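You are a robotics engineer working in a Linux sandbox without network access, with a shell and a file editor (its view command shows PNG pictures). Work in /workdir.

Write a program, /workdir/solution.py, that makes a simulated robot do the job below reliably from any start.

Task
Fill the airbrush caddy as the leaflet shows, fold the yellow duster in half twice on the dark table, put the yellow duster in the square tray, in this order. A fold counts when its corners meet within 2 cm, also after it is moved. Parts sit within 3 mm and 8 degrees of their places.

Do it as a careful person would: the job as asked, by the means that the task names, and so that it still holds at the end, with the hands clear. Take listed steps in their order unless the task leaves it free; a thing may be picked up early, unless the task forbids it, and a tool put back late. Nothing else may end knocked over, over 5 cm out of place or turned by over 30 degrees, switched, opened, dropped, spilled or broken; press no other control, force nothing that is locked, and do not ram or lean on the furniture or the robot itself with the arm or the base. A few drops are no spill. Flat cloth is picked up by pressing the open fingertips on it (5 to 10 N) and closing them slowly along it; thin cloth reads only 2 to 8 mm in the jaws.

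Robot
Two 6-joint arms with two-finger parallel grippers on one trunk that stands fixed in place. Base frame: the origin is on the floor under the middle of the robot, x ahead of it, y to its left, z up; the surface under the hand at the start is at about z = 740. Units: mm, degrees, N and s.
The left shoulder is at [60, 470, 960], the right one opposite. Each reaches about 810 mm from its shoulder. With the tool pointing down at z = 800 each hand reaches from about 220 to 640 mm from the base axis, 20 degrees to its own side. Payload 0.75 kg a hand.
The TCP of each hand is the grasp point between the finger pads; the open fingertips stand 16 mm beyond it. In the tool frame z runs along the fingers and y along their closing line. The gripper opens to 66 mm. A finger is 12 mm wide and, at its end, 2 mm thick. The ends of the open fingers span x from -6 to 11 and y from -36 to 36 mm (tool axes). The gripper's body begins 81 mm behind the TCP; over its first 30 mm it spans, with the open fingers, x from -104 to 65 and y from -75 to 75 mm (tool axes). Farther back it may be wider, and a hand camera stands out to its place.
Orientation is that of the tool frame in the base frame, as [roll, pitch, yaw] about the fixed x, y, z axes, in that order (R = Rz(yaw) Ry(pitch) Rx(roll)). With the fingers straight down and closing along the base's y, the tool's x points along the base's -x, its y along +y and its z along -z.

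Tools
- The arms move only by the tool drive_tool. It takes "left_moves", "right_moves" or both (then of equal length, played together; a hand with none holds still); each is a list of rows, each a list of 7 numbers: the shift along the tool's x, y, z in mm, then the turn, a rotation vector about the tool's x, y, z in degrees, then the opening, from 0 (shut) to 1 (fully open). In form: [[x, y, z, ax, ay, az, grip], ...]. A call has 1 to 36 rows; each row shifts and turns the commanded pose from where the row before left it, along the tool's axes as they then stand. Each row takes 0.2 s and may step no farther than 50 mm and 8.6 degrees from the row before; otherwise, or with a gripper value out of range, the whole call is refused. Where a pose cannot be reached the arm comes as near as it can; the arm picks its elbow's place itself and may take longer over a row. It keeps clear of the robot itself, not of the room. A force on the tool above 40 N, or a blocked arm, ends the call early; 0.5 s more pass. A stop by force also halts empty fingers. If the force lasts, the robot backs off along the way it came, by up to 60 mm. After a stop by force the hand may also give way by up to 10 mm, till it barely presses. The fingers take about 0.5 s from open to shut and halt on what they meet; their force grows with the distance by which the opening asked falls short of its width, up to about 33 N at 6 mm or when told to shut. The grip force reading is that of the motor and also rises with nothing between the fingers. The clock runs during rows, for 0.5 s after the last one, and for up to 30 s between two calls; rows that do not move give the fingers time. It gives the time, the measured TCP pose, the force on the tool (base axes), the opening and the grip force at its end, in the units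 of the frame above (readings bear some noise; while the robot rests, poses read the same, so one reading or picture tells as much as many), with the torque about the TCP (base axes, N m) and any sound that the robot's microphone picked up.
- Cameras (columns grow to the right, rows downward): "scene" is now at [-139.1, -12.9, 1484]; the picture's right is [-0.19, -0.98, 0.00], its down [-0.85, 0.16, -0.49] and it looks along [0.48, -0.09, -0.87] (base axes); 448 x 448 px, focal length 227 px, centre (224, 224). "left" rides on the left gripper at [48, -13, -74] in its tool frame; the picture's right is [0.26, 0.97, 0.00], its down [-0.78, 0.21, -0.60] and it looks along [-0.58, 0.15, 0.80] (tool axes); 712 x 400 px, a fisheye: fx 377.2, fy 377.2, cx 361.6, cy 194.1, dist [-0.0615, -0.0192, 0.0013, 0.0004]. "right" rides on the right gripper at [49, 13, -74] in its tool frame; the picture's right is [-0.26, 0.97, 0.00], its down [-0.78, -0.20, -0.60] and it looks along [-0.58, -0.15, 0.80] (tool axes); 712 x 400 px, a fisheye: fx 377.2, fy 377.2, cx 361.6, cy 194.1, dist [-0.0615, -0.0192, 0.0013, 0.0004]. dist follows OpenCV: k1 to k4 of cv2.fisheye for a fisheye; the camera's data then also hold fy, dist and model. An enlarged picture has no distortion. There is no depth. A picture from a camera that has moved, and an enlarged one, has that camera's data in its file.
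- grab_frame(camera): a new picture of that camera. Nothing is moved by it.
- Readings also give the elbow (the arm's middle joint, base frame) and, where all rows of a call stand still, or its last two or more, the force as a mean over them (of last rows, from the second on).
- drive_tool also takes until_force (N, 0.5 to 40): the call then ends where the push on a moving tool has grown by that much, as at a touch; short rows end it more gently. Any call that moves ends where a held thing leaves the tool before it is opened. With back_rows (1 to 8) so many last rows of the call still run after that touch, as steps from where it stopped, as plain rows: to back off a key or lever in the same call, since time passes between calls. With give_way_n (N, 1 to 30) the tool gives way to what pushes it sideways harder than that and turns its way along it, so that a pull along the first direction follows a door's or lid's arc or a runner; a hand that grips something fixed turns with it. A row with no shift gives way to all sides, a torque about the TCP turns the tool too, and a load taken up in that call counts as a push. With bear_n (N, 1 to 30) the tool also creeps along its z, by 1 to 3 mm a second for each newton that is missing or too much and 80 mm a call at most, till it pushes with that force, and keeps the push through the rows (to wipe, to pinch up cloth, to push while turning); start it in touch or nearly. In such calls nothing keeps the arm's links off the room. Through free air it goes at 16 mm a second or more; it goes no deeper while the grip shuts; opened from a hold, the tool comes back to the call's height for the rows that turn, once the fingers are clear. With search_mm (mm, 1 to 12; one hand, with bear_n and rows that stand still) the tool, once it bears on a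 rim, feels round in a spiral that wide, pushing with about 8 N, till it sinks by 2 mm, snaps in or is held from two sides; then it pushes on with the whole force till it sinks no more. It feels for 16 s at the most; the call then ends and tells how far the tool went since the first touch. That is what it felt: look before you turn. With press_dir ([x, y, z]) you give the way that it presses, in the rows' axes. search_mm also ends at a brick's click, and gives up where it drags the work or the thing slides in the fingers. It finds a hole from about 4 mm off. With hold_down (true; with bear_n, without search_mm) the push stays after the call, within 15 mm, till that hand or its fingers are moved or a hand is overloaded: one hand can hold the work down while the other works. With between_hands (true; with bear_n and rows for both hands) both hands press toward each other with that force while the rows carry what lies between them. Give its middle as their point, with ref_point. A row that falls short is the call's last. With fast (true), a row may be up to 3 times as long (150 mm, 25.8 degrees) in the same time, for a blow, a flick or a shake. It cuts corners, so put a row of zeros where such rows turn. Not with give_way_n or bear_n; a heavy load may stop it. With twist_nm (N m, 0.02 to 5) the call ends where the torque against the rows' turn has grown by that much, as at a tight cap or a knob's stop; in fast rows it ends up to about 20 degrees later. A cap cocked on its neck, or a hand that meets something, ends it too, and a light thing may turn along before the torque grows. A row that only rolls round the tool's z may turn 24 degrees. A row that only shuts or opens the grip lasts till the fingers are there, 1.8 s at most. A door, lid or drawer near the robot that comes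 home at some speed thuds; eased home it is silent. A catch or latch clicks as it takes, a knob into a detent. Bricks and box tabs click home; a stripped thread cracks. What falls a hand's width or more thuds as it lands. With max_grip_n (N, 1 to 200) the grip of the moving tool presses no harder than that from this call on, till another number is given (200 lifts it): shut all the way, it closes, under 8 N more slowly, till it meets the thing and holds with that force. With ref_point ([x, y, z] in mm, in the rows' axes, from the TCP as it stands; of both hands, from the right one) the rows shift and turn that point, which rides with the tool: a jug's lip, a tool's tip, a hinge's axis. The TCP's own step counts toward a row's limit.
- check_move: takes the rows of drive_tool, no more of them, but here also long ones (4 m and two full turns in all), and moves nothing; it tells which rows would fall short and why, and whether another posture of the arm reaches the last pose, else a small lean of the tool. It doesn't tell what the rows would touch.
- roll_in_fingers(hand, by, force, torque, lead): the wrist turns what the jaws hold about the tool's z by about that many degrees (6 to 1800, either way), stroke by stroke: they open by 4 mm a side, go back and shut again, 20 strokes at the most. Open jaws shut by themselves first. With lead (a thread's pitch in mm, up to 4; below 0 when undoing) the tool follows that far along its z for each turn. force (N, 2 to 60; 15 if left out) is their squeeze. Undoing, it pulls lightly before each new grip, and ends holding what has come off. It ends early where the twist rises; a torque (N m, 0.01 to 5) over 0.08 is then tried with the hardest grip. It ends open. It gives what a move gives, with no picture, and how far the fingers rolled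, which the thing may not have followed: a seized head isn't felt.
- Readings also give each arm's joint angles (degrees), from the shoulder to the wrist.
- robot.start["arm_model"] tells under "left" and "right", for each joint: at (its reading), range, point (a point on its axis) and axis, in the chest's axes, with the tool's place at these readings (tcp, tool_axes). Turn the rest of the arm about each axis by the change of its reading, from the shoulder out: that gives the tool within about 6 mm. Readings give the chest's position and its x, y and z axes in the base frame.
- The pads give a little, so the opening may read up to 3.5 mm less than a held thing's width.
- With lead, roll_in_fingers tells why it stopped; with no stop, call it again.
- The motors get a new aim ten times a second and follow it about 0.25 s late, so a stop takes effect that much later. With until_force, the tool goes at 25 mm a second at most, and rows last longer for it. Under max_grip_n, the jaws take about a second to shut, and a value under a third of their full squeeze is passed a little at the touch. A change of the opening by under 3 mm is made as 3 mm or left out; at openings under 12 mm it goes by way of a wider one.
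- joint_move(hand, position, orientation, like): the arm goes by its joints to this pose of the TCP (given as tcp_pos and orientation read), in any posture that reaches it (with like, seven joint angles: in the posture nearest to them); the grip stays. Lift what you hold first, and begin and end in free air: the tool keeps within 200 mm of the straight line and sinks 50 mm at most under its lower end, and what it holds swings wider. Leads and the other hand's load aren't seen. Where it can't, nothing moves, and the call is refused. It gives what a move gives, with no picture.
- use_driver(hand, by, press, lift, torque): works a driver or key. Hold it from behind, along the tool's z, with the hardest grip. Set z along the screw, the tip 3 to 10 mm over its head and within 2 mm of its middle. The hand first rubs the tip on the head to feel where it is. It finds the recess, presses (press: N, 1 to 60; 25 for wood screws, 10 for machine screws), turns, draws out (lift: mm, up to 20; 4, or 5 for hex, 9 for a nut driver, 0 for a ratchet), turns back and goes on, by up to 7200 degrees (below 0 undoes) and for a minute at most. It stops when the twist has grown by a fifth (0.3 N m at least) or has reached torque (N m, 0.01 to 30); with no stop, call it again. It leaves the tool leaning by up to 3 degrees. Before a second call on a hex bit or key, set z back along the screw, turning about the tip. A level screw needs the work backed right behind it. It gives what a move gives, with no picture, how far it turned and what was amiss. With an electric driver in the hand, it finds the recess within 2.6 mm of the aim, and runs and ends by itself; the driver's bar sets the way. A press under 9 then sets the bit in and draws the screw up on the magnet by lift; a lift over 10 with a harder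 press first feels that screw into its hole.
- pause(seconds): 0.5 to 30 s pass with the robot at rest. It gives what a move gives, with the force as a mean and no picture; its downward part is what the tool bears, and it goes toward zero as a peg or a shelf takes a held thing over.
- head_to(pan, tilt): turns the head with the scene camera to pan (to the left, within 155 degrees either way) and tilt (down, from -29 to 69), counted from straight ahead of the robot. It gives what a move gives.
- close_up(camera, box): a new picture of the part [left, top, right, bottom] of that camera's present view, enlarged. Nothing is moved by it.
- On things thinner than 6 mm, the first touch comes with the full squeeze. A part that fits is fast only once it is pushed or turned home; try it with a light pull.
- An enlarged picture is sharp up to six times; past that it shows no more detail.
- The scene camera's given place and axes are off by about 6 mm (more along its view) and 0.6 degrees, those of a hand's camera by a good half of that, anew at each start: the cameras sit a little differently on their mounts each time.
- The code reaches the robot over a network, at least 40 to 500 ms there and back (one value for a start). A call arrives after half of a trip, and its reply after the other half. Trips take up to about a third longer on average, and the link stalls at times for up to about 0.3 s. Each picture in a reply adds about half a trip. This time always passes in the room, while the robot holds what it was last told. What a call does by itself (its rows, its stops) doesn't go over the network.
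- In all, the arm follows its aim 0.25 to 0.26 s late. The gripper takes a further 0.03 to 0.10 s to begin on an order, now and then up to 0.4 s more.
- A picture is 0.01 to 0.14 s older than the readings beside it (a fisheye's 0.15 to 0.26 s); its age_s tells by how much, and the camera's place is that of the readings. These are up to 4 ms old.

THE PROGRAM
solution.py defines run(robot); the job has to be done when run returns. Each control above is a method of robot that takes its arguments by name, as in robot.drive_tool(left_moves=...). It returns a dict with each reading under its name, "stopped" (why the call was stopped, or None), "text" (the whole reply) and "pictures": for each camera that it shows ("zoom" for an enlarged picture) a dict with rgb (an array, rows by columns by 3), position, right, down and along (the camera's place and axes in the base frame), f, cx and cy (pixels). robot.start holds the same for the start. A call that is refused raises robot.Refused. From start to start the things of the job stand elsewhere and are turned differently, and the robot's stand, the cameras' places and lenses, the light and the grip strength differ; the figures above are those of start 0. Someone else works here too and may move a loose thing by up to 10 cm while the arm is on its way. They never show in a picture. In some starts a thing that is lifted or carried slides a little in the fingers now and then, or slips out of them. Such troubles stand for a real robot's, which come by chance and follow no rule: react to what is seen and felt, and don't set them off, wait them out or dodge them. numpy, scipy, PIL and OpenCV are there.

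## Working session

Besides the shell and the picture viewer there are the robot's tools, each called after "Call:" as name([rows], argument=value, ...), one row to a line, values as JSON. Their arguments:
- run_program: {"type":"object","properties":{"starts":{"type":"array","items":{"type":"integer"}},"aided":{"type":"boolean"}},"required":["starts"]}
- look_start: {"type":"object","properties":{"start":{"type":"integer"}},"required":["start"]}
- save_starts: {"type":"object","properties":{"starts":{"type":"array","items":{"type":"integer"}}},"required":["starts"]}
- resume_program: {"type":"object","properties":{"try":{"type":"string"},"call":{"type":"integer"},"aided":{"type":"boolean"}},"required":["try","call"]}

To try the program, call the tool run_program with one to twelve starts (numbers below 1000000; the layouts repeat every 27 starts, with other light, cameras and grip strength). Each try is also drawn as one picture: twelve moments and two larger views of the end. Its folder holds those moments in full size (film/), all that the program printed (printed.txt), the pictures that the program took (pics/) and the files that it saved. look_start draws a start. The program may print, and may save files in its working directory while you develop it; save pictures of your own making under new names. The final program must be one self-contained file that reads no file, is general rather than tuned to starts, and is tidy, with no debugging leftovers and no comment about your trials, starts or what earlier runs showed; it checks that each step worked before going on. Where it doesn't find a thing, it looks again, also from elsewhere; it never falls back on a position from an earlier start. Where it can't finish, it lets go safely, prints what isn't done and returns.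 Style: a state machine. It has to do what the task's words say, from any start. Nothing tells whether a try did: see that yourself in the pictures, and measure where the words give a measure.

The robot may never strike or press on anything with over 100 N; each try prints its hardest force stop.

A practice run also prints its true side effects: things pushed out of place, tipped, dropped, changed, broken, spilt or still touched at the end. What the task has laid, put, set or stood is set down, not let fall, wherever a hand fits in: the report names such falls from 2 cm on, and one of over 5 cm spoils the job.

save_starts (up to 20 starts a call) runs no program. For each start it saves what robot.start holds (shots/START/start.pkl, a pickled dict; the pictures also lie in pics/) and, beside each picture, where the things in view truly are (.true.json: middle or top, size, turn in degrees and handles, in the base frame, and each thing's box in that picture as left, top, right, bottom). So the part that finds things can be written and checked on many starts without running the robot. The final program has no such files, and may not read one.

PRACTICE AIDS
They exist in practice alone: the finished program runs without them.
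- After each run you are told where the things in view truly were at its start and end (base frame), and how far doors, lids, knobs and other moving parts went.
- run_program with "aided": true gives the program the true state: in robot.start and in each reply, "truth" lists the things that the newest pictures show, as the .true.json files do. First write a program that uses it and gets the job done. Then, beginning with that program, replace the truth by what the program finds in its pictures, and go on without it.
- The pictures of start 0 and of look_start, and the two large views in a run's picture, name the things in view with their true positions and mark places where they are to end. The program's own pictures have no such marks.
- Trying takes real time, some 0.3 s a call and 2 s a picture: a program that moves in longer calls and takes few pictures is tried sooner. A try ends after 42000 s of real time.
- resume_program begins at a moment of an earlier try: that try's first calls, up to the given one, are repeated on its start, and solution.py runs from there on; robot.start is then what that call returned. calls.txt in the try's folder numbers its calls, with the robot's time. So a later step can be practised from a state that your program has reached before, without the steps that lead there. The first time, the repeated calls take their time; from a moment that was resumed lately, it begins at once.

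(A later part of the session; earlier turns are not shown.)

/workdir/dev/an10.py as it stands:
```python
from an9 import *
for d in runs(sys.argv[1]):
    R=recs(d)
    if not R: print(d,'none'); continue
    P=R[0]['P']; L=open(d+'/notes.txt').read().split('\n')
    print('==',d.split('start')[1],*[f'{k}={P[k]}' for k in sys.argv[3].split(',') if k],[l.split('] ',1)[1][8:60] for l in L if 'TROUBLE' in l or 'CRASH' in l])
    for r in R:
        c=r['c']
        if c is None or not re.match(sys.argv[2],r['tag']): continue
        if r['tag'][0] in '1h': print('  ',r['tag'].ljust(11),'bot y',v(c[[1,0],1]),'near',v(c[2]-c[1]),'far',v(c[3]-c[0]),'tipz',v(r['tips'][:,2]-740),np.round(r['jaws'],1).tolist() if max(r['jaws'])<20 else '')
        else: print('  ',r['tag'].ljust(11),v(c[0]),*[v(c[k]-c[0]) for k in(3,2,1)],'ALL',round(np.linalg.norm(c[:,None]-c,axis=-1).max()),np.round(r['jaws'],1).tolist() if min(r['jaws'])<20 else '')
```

Call:
run_program(starts=[1965,1971,2009,2051,2057,2086,2114,2145,2176,2205,2237,2266], aided=true)

```text
start 1965: the program ran to its end; ended at 498 s after 248 calls; force stops 3, the hardest at 43 N; side effects: none; picture: runs/028_start1965/film.png
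truly, at the start (base frame, mm): airbrush middle [334.0, 358.0, 751.0], turned 14.0 degrees; red paint bottle middle [292.0, 48.0, 781.0], turned -133.0 degrees; yellow paint bottle middle [380.0, 257.0, 781.0], turned -73.0 degrees; blue paint bottle middle [314.0, 147.0, 781.0], turned 77.0 degrees; green paint bottle middle [492.0, 371.0, 752.0], turned 0.0 degrees; cleaner bottle middle [399.0, 126.0, 784.0], turned 5.0 degrees; large colour cup middle [505.0, -98.0, 756.0], turned -148.0 degrees; small colour cup middle [389.0, 190.0, 763.0], turned -154.0 degrees; moisture trap middle [454.0, 240.0, 772.0], turned 170.0 degrees; brass hose coupler middle [433.0, 330.0, 765.0], turned 128.0 degrees; nozzle pot middle [329.0, 234.0, 764.0], turned 174.0 degrees; needle oil bottle middle [453.0, 84.0, 771.0], turned -76.0 degrees; yellow duster middle [422.0, -124.0, 741.0], its own corners [[555.0, -260.0, 741.0], [559.0, 0.0, 741.0], [296.0, 7.0, 741.0], [292.0, -253.0, 741.0]], 100% lying open; dark table top [500.0, -100.0, 740.0], turned -90.0 degrees; square tray top [421.0, -395.0, 744.0], turned 90.0 degrees; airbrush project board middle [461.0, 190.0, 745.0], turned -90.0 degrees
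truly, at the end (base frame, mm): airbrush middle [334.0, 358.0, 751.0], turned 14.0 degrees; red paint bottle middle [172.0, 94.0, 58.0], turned -46.0 degrees; yellow paint bottle middle [380.0, 257.0, 781.0], turned -73.0 degrees; blue paint bottle middle [314.0, 147.0, 781.0], turned 77.0 degrees; green paint bottle middle [492.0, 371.0, 752.0], turned 0.0 degrees; cleaner bottle middle [399.0, 126.0, 784.0], turned 5.0 degrees; large colour cup middle [556.0, 287.0, 774.0], turned -35.0 degrees; small colour cup middle [389.0, 190.0, 763.0], turned -154.0 degrees; moisture trap middle [454.0, 240.0, 772.0], turned 170.0 degrees; nozzle pot middle [329.0, 234.0, 764.0], turned 174.0 degrees; needle oil bottle middle [453.0, 84.0, 771.0], turned -76.0 degrees; yellow duster middle [391.0, -82.0, 743.0], its own corners [[520.0, -145.0, 741.0], [262.0, -121.0, 741.0], [264.0, -139.0, 741.0], [520.0, -141.0, 744.0]], 51% lying open; dark table top [500.0, -100.0, 740.0], turned -90.0 degrees; square tray top [421.0, -395.0, 744.0], turned 90.0 degrees; square tray middle [421.0, -395.0, 751.0], turned -90.0 degrees
Not done: a pose is out of reach; the airbrush is not in the caddy; the moisture trap is not in the caddy; the small colour cup is not in the caddy; the large colour cup is not in the caddy; the needle oil bottle is not in the caddy; the nozzle pot is not in the caddy; the brass hose coupler is not in the caddy; the cleaner bottle is not in the caddy; the green paint bottle is not in the caddy; the blue paint bottle is not in the caddy; the yellow paint bottle is not in the caddy; the red paint bottle is not in the caddy

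start 1971: the program ran to its end; ended at 388 s after 160 calls; force stops 0; side effects: none; picture: runs/028_start1971/film.png
truly, at the start (base frame, mm): airbrush middle [317.0, 130.0, 756.0], turned -90.0 degrees; red paint bottle middle [449.0, 233.0, 781.0], turned 158.0 degrees; yellow paint bottle middle [312.0, -1.0, 781.0], turned 14.0 degrees; blue paint bottle middle [399.0, -141.0, 772.0], turned 3.0 degrees; green paint bottle middle [458.0, 307.0, 771.0], turned -106.0 degrees; cleaner bottle middle [391.0, 164.0, 784.0], turned -75.0 degrees; large colour cup middle [366.0, 322.0, 753.0], turned -6.0 degrees; small colour cup middle [342.0, 232.0, 763.0], turned 159.0 degrees; moisture trap middle [533.0, -3.0, 772.0], turned -95.0 degrees; brass hose coupler middle [263.0, 286.0, 755.0], turned -59.0 degrees; nozzle pot middle [499.0, -94.0, 755.0], turned 35.0 degrees; needle oil bottle middle [383.0, 215.0, 771.0], turned 180.0 degrees; yellow duster middle [422.0, -174.0, 741.0], its own corners [[555.0, -310.0, 741.0], [559.0, -50.0, 741.0], [296.0, -43.0, 741.0], [292.0, -303.0, 741.0]], 100% lying open; dark table top [500.0, -150.0, 740.0], turned -90.0 degrees; square tray top [421.0, -445.0, 744.0], turned 90.0 degrees; caddy leaflet middle [657.0, -255.0, 885.0], turned -91.0 degrees
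truly, at the end (base frame, mm): airbrush middle [317.0, 130.0, 756.0], turned -90.0 degrees; red paint bottle middle [449.0, 233.0, 781.0], turned 158.0 degrees; yellow paint bottle middle [312.0, -1.0, 781.0], turned 14.0 degrees; blue paint bottle middle [601.0, 88.0, 790.0], turned 53.0 degrees; green paint bottle middle [458.0, 307.0, 771.0], turned -106.0 degrees; cleaner bottle middle [391.0, 164.0, 784.0], turned -75.0 degrees; large colour cup middle [366.0, 322.0, 753.0], turned -6.0 degrees; small colour cup middle [342.0, 232.0, 763.0], turned 159.0 degrees; moisture trap middle [533.0, -3.0, 772.0], turned -95.0 degrees; brass hose coupler middle [263.0, 286.0, 755.0], turned -59.0 degrees; nozzle pot middle [556.0, 77.0, 773.0], turned 122.0 degrees; needle oil bottle middle [383.0, 215.0, 771.0], turned 180.0 degrees; yellow duster middle [422.0, -174.0, 741.0], its own corners [[555.0, -310.0, 741.0], [559.0, -50.0, 741.0], [296.0, -43.0, 741.0], [292.0, -303.0, 741.0]], 100% lying open; dark table top [500.0, -150.0, 740.0], turned -90.0 degrees; square tray top [421.0, -445.0, 744.0], turned 90.0 degrees; square tray middle [421.0, -445.0, 751.0], turned -90.0 degrees
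Not done: the duster's corner is not seen; the airbrush is not in the caddy; the moisture trap is not in the caddy; the small colour cup is not in the caddy; the large colour cup is not in the caddy; the needle oil bottle is not in the caddy; the nozzle pot is not in the caddy; the brass hose coupler is not in the caddy; the cleaner bottle is not in the caddy; the green paint bottle is not in the caddy; the blue paint bottle is not in the caddy; the yellow paint bottle is not in the caddy; the red paint bottle is not in the caddy

start 2009: the program ran to its end; ended at 556 s after 327 calls; force stops 0; side effects: none; picture: runs/028_start2009/film.png
truly, at the start (base frame, mm): airbrush middle [417.0, 280.0, 756.0], turned -90.0 degrees; red paint bottle middle [481.0, 341.0, 781.0], turned -172.0 degrees; yellow paint bottle middle [540.0, 427.0, 781.0], turned -89.0 degrees; blue paint bottle middle [514.0, 163.0, 781.0], turned -106.0 degrees; green paint bottle middle [473.0, 277.0, 781.0], turned 43.0 degrees; cleaner bottle middle [402.0, 422.0, 784.0], turned -4.0 degrees; large colour cup middle [415.0, 141.0, 765.0], turned 93.0 degrees; small colour cup middle [359.0, 381.0, 748.0], turned -90.0 degrees; moisture trap middle [545.0, 377.0, 772.0], turned 58.0 degrees; brass hose coupler middle [589.0, 28.0, 756.0], turned -141.0 degrees; nozzle pot middle [364.0, 314.0, 754.0], turned 160.0 degrees; yellow duster middle [522.0, -24.0, 741.0], its own corners [[655.0, -160.0, 741.0], [659.0, 100.0, 741.0], [396.0, 107.0, 741.0], [392.0, -153.0, 741.0]], 100% lying open; dark table top [600.0, 0.0, 740.0], turned -90.0 degrees; square tray top [521.0, -295.0, 744.0], turned 90.0 degrees; airbrush project board middle [561.0, 290.0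, 745.0], turned -90.0 degrees; airbrush caddy middle [652.0, 290.0, 760.0], turned -90.0 degrees
truly, at the end (base frame, mm): airbrush middle [417.0, 280.0, 756.0], turned -90.0 degrees; red paint bottle middle [481.0, 341.0, 781.0], turned -172.0 degrees; yellow paint bottle middle [540.0, 427.0, 781.0], turned -89.0 degrees; blue paint bottle middle [514.0, 163.0, 781.0], turned -106.0 degrees; green paint bottle middle [473.0, 277.0, 781.0], turned 43.0 degrees; cleaner bottle middle [402.0, 422.0, 784.0], turned -4.0 degrees; large colour cup middle [655.0, 389.0, 774.0], turned 123.0 degrees; small colour cup middle [359.0, 381.0, 748.0], turned -90.0 degrees; moisture trap middle [545.0, 377.0, 772.0], turned 58.0 degrees; nozzle pot middle [364.0, 314.0, 754.0], turned 160.0 degrees; needle oil bottle middle [656.0, 187.0, 780.0], turned -46.0 degrees; yellow duster middle [521.0, -286.0, 749.0], its own corners [[447.0, -209.0, 746.0], [471.0, -233.0, 748.0], [473.0, -236.0, 755.0], [448.0, -237.0, 750.0]], 31% lying open; dark table top [600.0, 0.0, 740.0], turned -90.0 degrees; square tray top [521.0, -295.0, 744.0], turned 90.0 degrees; square tray middle [521.0, -295.0, 751.0], turned -90.0 degrees
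Not done: the airbrush is not in the caddy; the moisture trap is not in the caddy; the small colour cup is not in the caddy; the large colour cup is not in the caddy; the needle oil bottle is not in the caddy; the nozzle pot is not in the caddy; the brass hose coupler is not in the caddy; the cleaner bottle is not in the caddy; the green paint bottle is not in the caddy; the blue paint bottle is not in the caddy; the yellow paint bottle is not in the caddy; the red paint bottle is not in the caddy

start 2051: the program ran to its end; ended at 416 s after 205 calls; force stops 0; side effects: none; picture: runs/028_start2051/film.png
truly, at the start (base frame, mm): airbrush middle [417.0, 230.0, 756.0], turned -90.0 degrees; red paint bottle middle [573.0, 12.0, 772.0], turned -130.0 degrees; yellow paint bottle middle [621.0, 388.0, 781.0], turned 115.0 degrees; blue paint bottle middle [528.0, 238.0, 781.0], turned 51.0 degrees; green paint bottle middle [486.0, 429.0, 752.0], turned 178.0 degrees; cleaner bottle middle [415.0, 341.0, 784.0], turned 108.0 degrees; large colour cup middle [582.0, 94.0, 765.0], turned -2.0 degrees; small colour cup middle [360.0, 271.0, 753.0], turned -69.0 degrees; moisture trap middle [548.0, 283.0, 772.0], turned 30.0 degrees; brass hose coupler middle [491.0, 186.0, 765.0], turned -95.0 degrees; nozzle pot middle [519.0, 327.0, 764.0], turned 64.0 degrees; needle oil bottle middle [421.0, 118.0, 771.0], turned 38.0 degrees; yellow duster middle [534.0, -97.0, 741.0], its own corners [[667.0, -233.0, 741.0], [671.0, 27.0, 741.0], [408.0, 35.0, 741.0], [404.0, -225.0, 741.0]], 100% lying open; dark table top [600.0, -50.0, 740.0], turned -90.0 degrees; square tray top [521.0, -345.0, 744.0], turned 90.0 degrees; airbrush project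 board middle [561.0, 240.0, 745.0], turned -90.0 degrees
truly, at the end (base frame, mm): airbrush middle [417.0, 230.0, 756.0], turned -90.0 degrees; red paint bottle middle [701.0, 283.0, 790.0], turned -41.0 degrees; yellow paint bottle middle [621.0, 388.0, 781.0], turned 115.0 degrees; blue paint bottle middle [528.0, 238.0, 781.0], turned 51.0 degrees; green paint bottle middle [486.0, 429.0, 752.0], turned 178.0 degrees; cleaner bottle middle [415.0, 341.0, 784.0], turned 108.0 degrees; large colour cup middle [582.0, 94.0, 765.0], turned -2.0 degrees; small colour cup middle [360.0, 271.0, 753.0], turned -69.0 degrees; moisture trap middle [548.0, 283.0, 772.0], turned 30.0 degrees; brass hose coupler middle [491.0, 186.0, 765.0], turned -95.0 degrees; nozzle pot middle [519.0, 327.0, 764.0], turned 64.0 degrees; needle oil bottle middle [421.0, 118.0, 771.0], turned 38.0 degrees; yellow duster middle [513.0, -351.0, 749.0], its own corners [[434.0, -269.0, 749.0], [454.0, -316.0, 749.0], [474.0, -318.0, 754.0], [441.0, -283.0, 747.0]], 31% lying open; dark table top [600.0, -50.0, 740.0], turned -90.0 degrees; square tray top [521.0, -345.0, 744.0], turned 90.0 degrees; square tray middle [521.0, -345.0, 751.0], turned -90.0 degrees
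Not done: the airbrush is not in the caddy; the moisture trap is not in the caddy; the small colour cup is not in the caddy; the large colour cup is not in the caddy; the needle oil bottle is not in the caddy; the nozzle pot is not in the caddy; the brass hose coupler is not in the caddy; the cleaner bottle is not in the caddy; the green paint bottle is not in the caddy; the blue paint bottle is not in the caddy; the yellow paint bottle is not in the caddy; the red paint bottle is not in the caddy

start 2057: the program ran to its end; ended at 346 s after 197 calls; force stops 1, the hardest at 40 N; side effects: none; picture: runs/028_start2057/film.png
truly, at the start (base frame, mm): airbrush middle [417.0, 280.0, 756.0], turned -90.0 degrees; red paint bottle middle [481.0, 232.0, 781.0], turned -90.0 degrees; yellow paint bottle middle [514.0, 471.0, 752.0], turned 0.0 degrees; blue paint bottle middle [514.0, 158.0, 781.0], turned -157.0 degrees; green paint bottle middle [533.0, 372.0, 781.0], turned -19.0 degrees; cleaner bottle middle [528.0, 244.0, 784.0], turned -23.0 degrees; large colour cup middle [417.0, 156.0, 765.0], turned 58.0 degrees; small colour cup middle [508.0, 62.0, 754.0], turned 93.0 degrees; moisture trap middle [519.0, -6.0, 763.0], turned -55.0 degrees; brass hose coupler middle [418.0, 435.0, 765.0], turned 90.0 degrees; nozzle pot middle [366.0, 432.0, 754.0], turned 104.0 degrees; needle oil bottle middle [353.0, 299.0, 761.0], turned 44.0 degrees; yellow duster middle [522.0, -23.0, 741.0], its own corners [[655.0, -160.0, 741.0], [659.0, 101.0, 741.0], [396.0, 108.0, 741.0], [392.0, -153.0, 741.0]], 100% lying open; dark table top [599.0, 0.0, 740.0], turned -90.0 degrees; square tray top [521.0, -295.0, 744.0], turned 90.0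 degrees; airbrush project board middle [561.0, 290.0, 745.0], turned -90.0 degrees
truly, at the end (base frame, mm): airbrush middle [417.0, 280.0, 756.0], turned -90.0 degrees; red paint bottle middle [481.0, 232.0, 781.0], turned -90.0 degrees; yellow paint bottle middle [514.0, 471.0, 752.0], turned 0.0 degrees; blue paint bottle middle [514.0, 158.0, 781.0], turned -157.0 degrees; green paint bottle middle [533.0, 372.0, 781.0], turned -19.0 degrees; cleaner bottle middle [528.0, 244.0, 784.0], turned -23.0 degrees; large colour cup middle [417.0, 156.0, 765.0], turned 58.0 degrees; small colour cup middle [656.0, 345.0, 772.0], turned 93.0 degrees; moisture trap middle [656.0, 306.0, 781.0], turned -45.0 degrees; brass hose coupler middle [418.0, 435.0, 765.0], turned 90.0 degrees; nozzle pot middle [366.0, 432.0, 754.0], turned 104.0 degrees; needle oil bottle middle [353.0, 299.0, 761.0], turned 44.0 degrees; yellow duster middle [455.0, -90.0, 748.0], its own corners [[370.0, -173.0, 745.0], [417.0, -126.0, 749.0], [418.0, -120.0, 750.0], [383.0, -163.0, 751.0]], 30% lying open; dark table top [599.0, 0.0, 740.0], turned -90.0 degrees; square tray top [521.0, -295.0, 744.0], turned 90.0 degrees
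Not done: the duster is rumpled; the airbrush is not in the caddy; the moisture trap is not in the caddy; the small colour cup is not in the caddy; the large colour cup is not in the caddy; the needle oil bottle is not in the caddy; the nozzle pot is not in the caddy; the brass hose coupler is not in the caddy; the cleaner bottle is not in the caddy; the green paint bottle is not in the caddy; the blue paint bottle is not in the caddy; the yellow paint bottle is not in the caddy; the red paint bottle is not in the caddy

start 2086: the program ran to its end; ended at 366 s after 198 calls; force stops 0; side effects: none; picture: runs/028_start2086/film.png
truly, at the start (base frame, mm): airbrush middle [387.0, 36.0, 748.0], turned -140.0 degrees; red paint bottle middle [313.0, 197.0, 771.0], turned -145.0 degrees; yellow paint bottle middle [427.0, 422.0, 752.0], turned -171.0 degrees; blue paint bottle middle [465.0, 172.0, 781.0], turned 89.0 degrees; green paint bottle middle [376.0, 189.0, 781.0], turned 54.0 degrees; cleaner bottle middle [352.0, 329.0, 784.0], turned 166.0 degrees; large colour cup middle [585.0, -46.0, 757.0], turned -105.0 degrees; small colour cup middle [474.0, 211.0, 763.0], turned 28.0 degrees; moisture trap middle [413.0, 262.0, 772.0], turned 71.0 degrees; brass hose coupler middle [308.0, 360.0, 755.0], turned 180.0 degrees; nozzle pot middle [418.0, 209.0, 764.0], turned 82.0 degrees; yellow duster middle [472.0, -74.0, 741.0], its own corners [[605.0, -210.0, 741.0], [609.0, 50.0, 741.0], [346.0, 57.0, 741.0], [342.0, -203.0, 741.0]], 100% lying open; dark table top [550.0, -50.0, 740.0], turned -90.0 degrees; square tray top [471.0, -345.0, 744.0], turned 90.0 degrees; square tray middle [471.0, -345.0, 751.0], turned -90.0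 degrees; airbrush project board middle [511.0, 240.0, 745.0], turned -90.0 degrees
truly, at the end (base frame, mm): airbrush middle [551.0, 241.0, 765.0], turned -89.0 degrees; red paint bottle middle [313.0, 197.0, 771.0], turned -145.0 degrees; yellow paint bottle middle [427.0, 422.0, 752.0], turned -171.0 degrees; blue paint bottle middle [465.0, 172.0, 781.0], turned 89.0 degrees; green paint bottle middle [376.0, 189.0, 781.0], turned 54.0 degrees; cleaner bottle middle [352.0, 329.0, 784.0], turned 166.0 degrees; small colour cup middle [474.0, 211.0, 763.0], turned 28.0 degrees; moisture trap middle [413.0, 262.0, 772.0], turned 70.0 degrees; brass hose coupler middle [308.0, 360.0, 755.0], turned 180.0 degrees; nozzle pot middle [418.0, 209.0, 764.0], turned 82.0 degrees; needle oil bottle middle [528.0, 413.0, 749.0], turned -11.0 degrees; yellow duster middle [427.0, -70.0, 748.0], its own corners [[332.0, -142.0, 750.0], [400.0, -120.0, 751.0], [399.0, -109.0, 747.0], [353.0, -133.0, 756.0]], 29% lying open; dark table top [550.0, -50.0, 740.0], turned -90.0 degrees; square tray top [471.0, -345.0, 744.0], turned 90.0 degrees; square tray middle [471.0, -345.0, 751.0], turned -90.0 degrees
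Not done: the duster is rumpled; the airbrush is not in the caddy; the moisture trap is not in the caddy; the small colour cup is not in the caddy; the large colour cup is not in the caddy; the needle oil bottle is not in the caddy; the nozzle pot is not in the caddy; the brass hose coupler is not in the caddy; the cleaner bottle is not in the caddy; the green paint bottle is not in the caddy; the blue paint bottle is not in the caddy; the yellow paint bottle is not in the caddy; the red paint bottle is not in the caddy

start 2114: the program ran to its end; ended at 380 s after 213 calls; force stops 1, the hardest at 40 N; side effects: none; picture: runs/028_start2114/film.png
truly, at the start (base frame, mm): airbrush middle [375.0, 286.0, 749.0], turned -106.0 degrees; red paint bottle middle [473.0, 459.0, 781.0], turned 117.0 degrees; yellow paint bottle middle [490.0, 392.0, 781.0], turned 104.0 degrees; blue paint bottle middle [367.0, 432.0, 771.0], turned -125.0 degrees; green paint bottle middle [496.0, 218.0, 781.0], turned 61.0 degrees; cleaner bottle middle [451.0, 127.0, 775.0], turned -111.0 degrees; large colour cup middle [609.0, 507.0, 759.0], turned 78.0 degrees; small colour cup middle [548.0, 417.0, 763.0], turned -55.0 degrees; moisture trap middle [571.0, 115.0, 763.0], turned 170.0 degrees; brass hose coupler middle [413.0, 400.0, 765.0], turned 34.0 degrees; nozzle pot middle [562.0, 164.0, 755.0], turned 131.0 degrees; needle oil bottle middle [395.0, 485.0, 771.0], turned -95.0 degrees; yellow duster middle [522.0, 26.0, 741.0], its own corners [[655.0, -110.0, 741.0], [659.0, 150.0, 741.0], [396.0, 157.0, 741.0], [392.0, -103.0, 741.0]], 100% lying open; dark table top [600.0, 50.0, 740.0], turned -90.0 degrees; square tray top [521.0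, -245.0, 744.0], turned 90.0 degrees; airbrush project board middle [561.0, 340.0, 745.0], turned -90.0 degrees
truly, at the end (base frame, mm): airbrush middle [375.0, 286.0, 749.0], turned -106.0 degrees; red paint bottle middle [473.0, 459.0, 781.0], turned 117.0 degrees; yellow paint bottle middle [490.0, 392.0, 781.0], turned 104.0 degrees; blue paint bottle middle [367.0, 432.0, 771.0], turned -125.0 degrees; green paint bottle middle [496.0, 218.0, 781.0], turned 61.0 degrees; cleaner bottle middle [702.0, 433.0, 793.0], turned -60.0 degrees; large colour cup middle [609.0, 507.0, 759.0], turned 78.0 degrees; small colour cup middle [548.0, 417.0, 763.0], turned -55.0 degrees; moisture trap middle [655.0, 355.0, 781.0], turned -160.0 degrees; brass hose coupler middle [413.0, 400.0, 765.0], turned 34.0 degrees; needle oil bottle middle [395.0, 485.0, 771.0], turned -95.0 degrees; yellow duster middle [464.0, -3.0, 746.0], its own corners [[380.0, -79.0, 741.0], [417.0, -77.0, 743.0], [445.0, -52.0, 743.0], [407.0, -44.0, 741.0]], 32% lying open; dark table top [600.0, 50.0, 740.0], turned -90.0 degrees; square tray top [521.0, -245.0, 744.0], turned 90.0 degrees; airbrush project board middle [561.0, 340.0, 745.0], turned -90.0 degrees
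Not done: the duster is rumpled; the airbrush is not in the caddy; the moisture trap is not in the caddy; the small colour cup is not in the caddy; the large colour cup is not in the caddy; the needle oil bottle is not in the caddy; the nozzle pot is not in the caddy; the brass hose coupler is not in the caddy; the cleaner bottle is not in the caddy; the green paint bottle is not in the caddy; the blue paint bottle is not in the caddy; the yellow paint bottle is not in the caddy; the red paint bottle is not in the caddy

start 2145: the program ran to its end; ended at 352 s after 187 calls; force stops 0; side effects: none; picture: runs/028_start2145/film.png
truly, at the start (base frame, mm): airbrush middle [317.0, 280.0, 756.0], turned -90.0 degrees; red paint bottle middle [391.0, 379.0, 781.0], turned 141.0 degrees; yellow paint bottle middle [347.0, 387.0, 781.0], turned -83.0 degrees; blue paint bottle middle [443.0, 371.0, 781.0], turned -36.0 degrees; green paint bottle middle [380.0, 314.0, 781.0], turned -179.0 degrees; cleaner bottle middle [317.0, 162.0, 784.0], turned -107.0 degrees; large colour cup middle [392.0, 258.0, 765.0], turned 36.0 degrees; small colour cup middle [474.0, 15.0, 754.0], turned -45.0 degrees; moisture trap middle [485.0, 67.0, 763.0], turned 167.0 degrees; brass hose coupler middle [261.0, 223.0, 755.0], turned -148.0 degrees; nozzle pot middle [349.0, 429.0, 764.0], turned -155.0 degrees; needle oil bottle middle [527.0, 453.0, 761.0], turned -162.0 degrees; yellow duster middle [422.0, -24.0, 741.0], its own corners [[555.0, -160.0, 741.0], [559.0, 100.0, 741.0], [296.0, 107.0, 741.0], [292.0, -153.0, 741.0]], 100% lying open; dark table top [500.0, 0.0, 740.0], turned -90.0 degrees; square tray top [421.0, -295.0, 744.0], turned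 90.0 degrees; airbrush project board middle [461.0, 290.0, 745.0], turned -90.0 degrees
truly, at the end (base frame, mm): airbrush middle [317.0, 280.0, 756.0], turned -90.0 degrees; red paint bottle middle [391.0, 379.0, 781.0], turned 141.0 degrees; yellow paint bottle middle [347.0, 387.0, 781.0], turned -83.0 degrees; blue paint bottle middle [443.0, 371.0, 781.0], turned -36.0 degrees; green paint bottle middle [380.0, 314.0, 781.0], turned -179.0 degrees; cleaner bottle middle [317.0, 162.0, 784.0], turned -107.0 degrees; large colour cup middle [392.0, 258.0, 765.0], turned 36.0 degrees; small colour cup middle [556.0, 345.0, 772.0], turned 5.0 degrees; moisture trap middle [556.0, 306.0, 781.0], turned -172.0 degrees; brass hose coupler middle [261.0, 223.0, 755.0], turned -148.0 degrees; nozzle pot middle [349.0, 429.0, 764.0], turned -155.0 degrees; needle oil bottle middle [527.0, 453.0, 761.0], turned -162.0 degrees; yellow duster middle [411.0, -44.0, 749.0], its own corners [[324.0, -152.0, 741.0], [354.0, -124.0, 748.0], [423.0, -71.0, 743.0], [367.0, -47.0, 741.0]], 39% lying open; dark table top [500.0, 0.0, 740.0], turned -90.0 degrees; square tray top [421.0, -295.0, 744.0], turned 90.0 degrees; square tray middle [421.0, -295.0, 751.0], turned -90.0 degrees
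Not done: the duster is rumpled; the airbrush is not in the caddy; the moisture trap is not in the caddy; the small colour cup is not in the caddy; the large colour cup is not in the caddy; the needle oil bottle is not in the caddy; the nozzle pot is not in the caddy; the brass hose coupler is not in the caddy; the cleaner bottle is not in the caddy; the green paint bottle is not in the caddy; the blue paint bottle is not in the caddy; the yellow paint bottle is not in the caddy; the red paint bottle is not in the caddy

start 2176: the program ran to its end; ended at 638 s after 330 calls; force stops 2, the hardest at 60 N; side effects: none; picture: runs/028_start2176/film.png
truly, at the start (base frame, mm): airbrush middle [367.0, 180.0, 756.0], turned -90.0 degrees; red paint bottle middle [464.0, 151.0, 781.0], turned 56.0 degrees; yellow paint bottle middle [417.0, 138.0, 781.0], turned 158.0 degrees; blue paint bottle middle [484.0, 235.0, 781.0], turned -47.0 degrees; green paint bottle middle [324.0, -27.0, 771.0], turned -138.0 degrees; cleaner bottle middle [439.0, -41.0, 775.0], turned 8.0 degrees; large colour cup middle [359.0, 323.0, 765.0], turned 8.0 degrees; small colour cup middle [427.0, 87.0, 763.0], turned -70.0 degrees; moisture trap middle [458.0, -88.0, 763.0], turned -7.0 degrees; brass hose coupler middle [474.0, 354.0, 755.0], turned 0.0 degrees; nozzle pot middle [462.0, 294.0, 764.0], turned 111.0 degrees; needle oil bottle middle [313.0, 296.0, 761.0], turned -19.0 degrees; yellow duster middle [476.0, -144.0, 741.0], its own corners [[611.0, -278.0, 741.0], [611.0, -18.0, 741.0], [349.0, -14.0, 741.0], [348.0, -274.0, 741.0]], 100% lying open; dark table top [550.0, -100.0, 740.0], turned -90.0 degrees; square tray top [471.0, -395.0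, 744.0], turned 90.0 degrees; airbrush project board middle [511.0, 190.0, 745.0], turned -90.0 degrees
truly, at the end (base frame, mm): airbrush middle [367.0, 180.0, 756.0], turned -90.0 degrees; red paint bottle middle [464.0, 151.0, 781.0], turned 56.0 degrees; yellow paint bottle middle [417.0, 138.0, 781.0], turned 158.0 degrees; blue paint bottle middle [484.0, 235.0, 781.0], turned -47.0 degrees; green paint bottle middle [652.0, 92.0, 790.0], turned -37.0 degrees; cleaner bottle middle [651.0, 284.0, 793.0], turned 37.0 degrees; large colour cup middle [359.0, 323.0, 765.0], turned 8.0 degrees; small colour cup middle [427.0, 87.0, 763.0], turned -70.0 degrees; moisture trap middle [605.0, 205.0, 781.0], turned 103.0 degrees; brass hose coupler middle [474.0, 354.0, 755.0], turned 0.0 degrees; nozzle pot middle [462.0, 294.0, 764.0], turned 111.0 degrees; needle oil bottle middle [313.0, 296.0, 761.0], turned -19.0 degrees; yellow duster middle [479.0, -404.0, 750.0], its own corners [[433.0, -314.0, 745.0], [418.0, -358.0, 754.0], [416.0, -360.0, 758.0], [423.0, -341.0, 755.0]], 28% lying open; dark table top [550.0, -100.0, 740.0], turned -90.0 degrees; square tray top [471.0, -395.0, 744.0], turned 90.0 degrees; square tray middle [471.0, -395.0, 751.0], turned -90.0 degrees
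Not done: the airbrush is not in the caddy; the moisture trap is not in the caddy; the small colour cup is not in the caddy; the large colour cup is not in the caddy; the needle oil bottle is not in the caddy; the nozzle pot is not in the caddy; the brass hose coupler is not in the caddy; the cleaner bottle is not in the caddy; the green paint bottle is not in the caddy; the blue paint bottle is not in the caddy; the yellow paint bottle is not in the caddy; the red paint bottle is not in the caddy

start 2205: the program ran to its end; ended at 378 s after 215 calls; force stops 1, the hardest at 43 N; side effects: none; picture: runs/028_start2205/film.png
truly, at the start (base frame, mm): airbrush middle [317.0, 330.0, 756.0], turned -90.0 degrees; red paint bottle middle [480.0, 43.0, 772.0], turned -36.0 degrees; yellow paint bottle middle [273.0, 446.0, 771.0], turned -77.0 degrees; blue paint bottle middle [278.0, 490.0, 771.0], turned 6.0 degrees; green paint bottle middle [381.0, 398.0, 781.0], turned -90.0 degrees; cleaner bottle middle [395.0, 286.0, 784.0], turned 175.0 degrees; large colour cup middle [421.0, 218.0, 765.0], turned -87.0 degrees; moisture trap middle [450.0, 417.0, 772.0], turned -36.0 degrees; brass hose coupler middle [301.0, 208.0, 765.0], turned 42.0 degrees; needle oil bottle middle [323.0, 489.0, 771.0], turned -45.0 degrees; yellow duster middle [422.0, 26.0, 741.0], its own corners [[555.0, -110.0, 741.0], [559.0, 150.0, 741.0], [296.0, 157.0, 741.0], [292.0, -103.0, 741.0]], 100% lying open; dark table top [500.0, 50.0, 740.0], turned -90.0 degrees; square tray top [421.0, -245.0, 744.0], turned 90.0 degrees; airbrush project board middle [461.0, 340.0, 745.0], turned -90.0 degrees; airbrush caddy middle [552.0, 340.0, 760.0],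 turned -90.0 degrees; square tray middle [421.0, -245.0, 751.0], turned -90.0 degrees
truly, at the end (base frame, mm): airbrush middle [317.0, 330.0, 756.0], turned -90.0 degrees; red paint bottle middle [601.0, 384.0, 790.0], turned 3.0 degrees; yellow paint bottle middle [273.0, 446.0, 771.0], turned -77.0 degrees; blue paint bottle middle [278.0, 490.0, 771.0], turned 6.0 degrees; green paint bottle middle [381.0, 398.0, 781.0], turned -90.0 degrees; cleaner bottle middle [395.0, 286.0, 784.0], turned 175.0 degrees; large colour cup middle [421.0, 218.0, 765.0], turned -87.0 degrees; moisture trap middle [450.0, 417.0, 772.0], turned -36.0 degrees; brass hose coupler middle [301.0, 208.0, 765.0], turned 42.0 degrees; needle oil bottle middle [323.0, 489.0, 771.0], turned -45.0 degrees; yellow duster middle [374.0, -25.0, 745.0], its own corners [[279.0, -77.0, 741.0], [341.0, -83.0, 746.0], [337.0, -83.0, 749.0], [303.0, -93.0, 754.0]], 33% lying open; dark table top [500.0, 50.0, 740.0], turned -90.0 degrees; square tray top [421.0, -245.0, 744.0], turned 90.0 degrees; airbrush project board middle [461.0, 340.0, 745.0], turned -90.0 degrees; airbrush caddy middle [552.0, 340.0, 760.0], turned -90.0 degrees
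Not done: the duster is rumpled; the airbrush is not in the caddy; the moisture trap is not in the caddy; the small colour cup is not in the caddy; the large colour cup is not in the caddy; the needle oil bottle is not in the caddy; the nozzle pot is not in the caddy; the brass hose coupler is not in the caddy; the cleaner bottle is not in the caddy; the green paint bottle is not in the caddy; the blue paint bottle is not in the caddy; the yellow paint bottle is not in the caddy; the red paint bottle is not in the caddy

start 2237: the program ran to its end; ended at 593 s after 235 calls; force stops 0; side effects: none; picture: runs/028_start2237/film.png
truly, at the start (base frame, mm): airbrush middle [317.0, 180.0, 756.0], turned -90.0 degrees; red paint bottle middle [365.0, -14.0, 772.0], turned -128.0 degrees; yellow paint bottle middle [270.0, 295.0, 771.0], turned -51.0 degrees; blue paint bottle middle [387.0, 103.0, 781.0], turned 137.0 degrees; green paint bottle middle [356.0, 374.0, 752.0], turned 178.0 degrees; cleaner bottle middle [376.0, 286.0, 784.0], turned -169.0 degrees; large colour cup middle [500.0, 2.0, 754.0], turned -176.0 degrees; small colour cup middle [433.0, 192.0, 763.0], turned 153.0 degrees; moisture trap middle [355.0, 57.0, 772.0], turned 80.0 degrees; brass hose coupler middle [270.0, 338.0, 755.0], turned 123.0 degrees; nozzle pot middle [454.0, 249.0, 764.0], turned -111.0 degrees; needle oil bottle middle [264.0, 115.0, 761.0], turned -151.0 degrees; yellow duster middle [422.0, -124.0, 741.0], its own corners [[555.0, -260.0, 741.0], [559.0, 0.0, 741.0], [296.0, 7.0, 741.0], [292.0, -253.0, 741.0]], 100% lying open; dark table top [500.0, -100.0, 740.0], turned -90.0 degrees; square tray top [421.0, -395.0, 744.0], turned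 90.0 degrees; airbrush project board middle [461.0, 190.0, 745.0], turned -90.0 degrees
truly, at the end (base frame, mm): airbrush middle [317.0, 180.0, 756.0], turned -90.0 degrees; red paint bottle middle [601.0, 234.0, 790.0], turned -79.0 degrees; yellow paint bottle middle [270.0, 295.0, 771.0], turned -51.0 degrees; blue paint bottle middle [387.0, 103.0, 781.0], turned 137.0 degrees; green paint bottle middle [356.0, 374.0, 752.0], turned 178.0 degrees; cleaner bottle middle [376.0, 286.0, 784.0], turned -169.0 degrees; large colour cup middle [439.0, 91.0, 765.0], turned 34.0 degrees; small colour cup middle [433.0, 192.0, 763.0], turned 153.0 degrees; moisture trap middle [355.0, 57.0, 772.0], turned 80.0 degrees; brass hose coupler middle [270.0, 338.0, 755.0], turned 123.0 degrees; nozzle pot middle [454.0, 249.0, 764.0], turned -111.0 degrees; needle oil bottle middle [264.0, 115.0, 761.0], turned -151.0 degrees; yellow duster middle [397.0, -51.0, 750.0], its own corners [[309.0, -150.0, 741.0], [353.0, -103.0, 742.0], [394.0, -92.0, 743.0], [398.0, 0.0, 741.0]], 37% lying open; dark table top [500.0, -100.0, 740.0], turned -90.0 degrees; square tray top [421.0, -395.0, 744.0], turned 90.0 degrees; square tray middle [421.0, -395.0, 751.0], turned -90.0 degrees
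Not done: the duster is rumpled; the airbrush is not in the caddy; the moisture trap is not in the caddy; the small colour cup is not in the caddy; the large colour cup is not in the caddy; the needle oil bottle is not in the caddy; the nozzle pot is not in the caddy; the brass hose coupler is not in the caddy; the cleaner bottle is not in the caddy; the green paint bottle is not in the caddy; the blue paint bottle is not in the caddy; the yellow paint bottle is not in the caddy; the red paint bottle is not in the caddy

start 2266: the program ran to its end; ended at 431 s after 225 calls; force stops 0; side effects: none; picture: runs/028_start2266/film.png
truly, at the start (base frame, mm): airbrush middle [302.0, 327.0, 746.0], turned 95.0 degrees; red paint bottle middle [475.0, 193.0, 781.0], turned 64.0 degrees; yellow paint bottle middle [472.0, -15.0, 772.0], turned -87.0 degrees; blue paint bottle middle [362.0, 118.0, 781.0], turned -155.0 degrees; green paint bottle middle [415.0, 430.0, 752.0], turned 173.0 degrees; cleaner bottle middle [317.0, 182.0, 774.0], turned -72.0 degrees; large colour cup middle [529.0, 20.0, 756.0], turned 122.0 degrees; moisture trap middle [425.0, 354.0, 772.0], turned 108.0 degrees; brass hose coupler middle [431.0, 225.0, 765.0], turned 178.0 degrees; nozzle pot middle [439.0, 130.0, 764.0], turned -43.0 degrees; needle oil bottle middle [489.0, 348.0, 771.0], turned -113.0 degrees; yellow duster middle [472.0, -73.0, 741.0], its own corners [[605.0, -210.0, 741.0], [609.0, 51.0, 741.0], [346.0, 58.0, 741.0], [342.0, -203.0, 741.0]], 100% lying open; dark table top [550.0, -50.0, 740.0], turned -90.0 degrees; square tray top [471.0, -345.0, 744.0], turned 90.0 degrees; square tray middle [471.0, -345.0, 751.0], turned -90.0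 degrees; caddy leaflet middle [689.0, -179.0, 885.0], turned -89.0 degrees
truly, at the end (base frame, mm): airbrush middle [302.0, 327.0, 746.0], turned 95.0 degrees; red paint bottle middle [475.0, 193.0, 781.0], turned 64.0 degrees; yellow paint bottle middle [650.0, 236.0, 790.0], turned -54.0 degrees; blue paint bottle middle [362.0, 118.0, 781.0], turned -155.0 degrees; green paint bottle middle [415.0, 430.0, 752.0], turned 173.0 degrees; cleaner bottle middle [317.0, 182.0, 774.0], turned -72.0 degrees; large colour cup middle [605.0, 338.0, 774.0], turned 152.0 degrees; small colour cup middle [450.0, 409.0, 753.0], turned 42.0 degrees; moisture trap middle [425.0, 354.0, 772.0], turned 108.0 degrees; brass hose coupler middle [431.0, 225.0, 765.0], turned 178.0 degrees; nozzle pot middle [439.0, 130.0, 764.0], turned -43.0 degrees; needle oil bottle middle [489.0, 348.0, 771.0], turned -113.0 degrees; yellow duster middle [473.0, -355.0, 748.0], its own corners [[408.0, -267.0, 749.0], [411.0, -321.0, 754.0], [413.0, -327.0, 753.0], [416.0, -271.0, 746.0]], 31% lying open; dark table top [550.0, -50.0, 740.0], turned -90.0 degrees; square tray top [471.0, -345.0, 744.0], turned 90.0 degrees; square tray middle [471.0, -345.0, 751.0], turned -90.0 degrees
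Not done: the airbrush is not in the caddy; the moisture trap is not in the caddy; the small colour cup is not in the caddy; the large colour cup is not in the caddy; the needle oil bottle is not in the caddy; the nozzle pot is not in the caddy; the brass hose coupler is not in the caddy; the cleaner bottle is not in the caddy; the green paint bottle is not in the caddy; the blue paint bottle is not in the caddy; the yellow paint bottle is not in the caddy; the red paint bottle is not in the caddy
```

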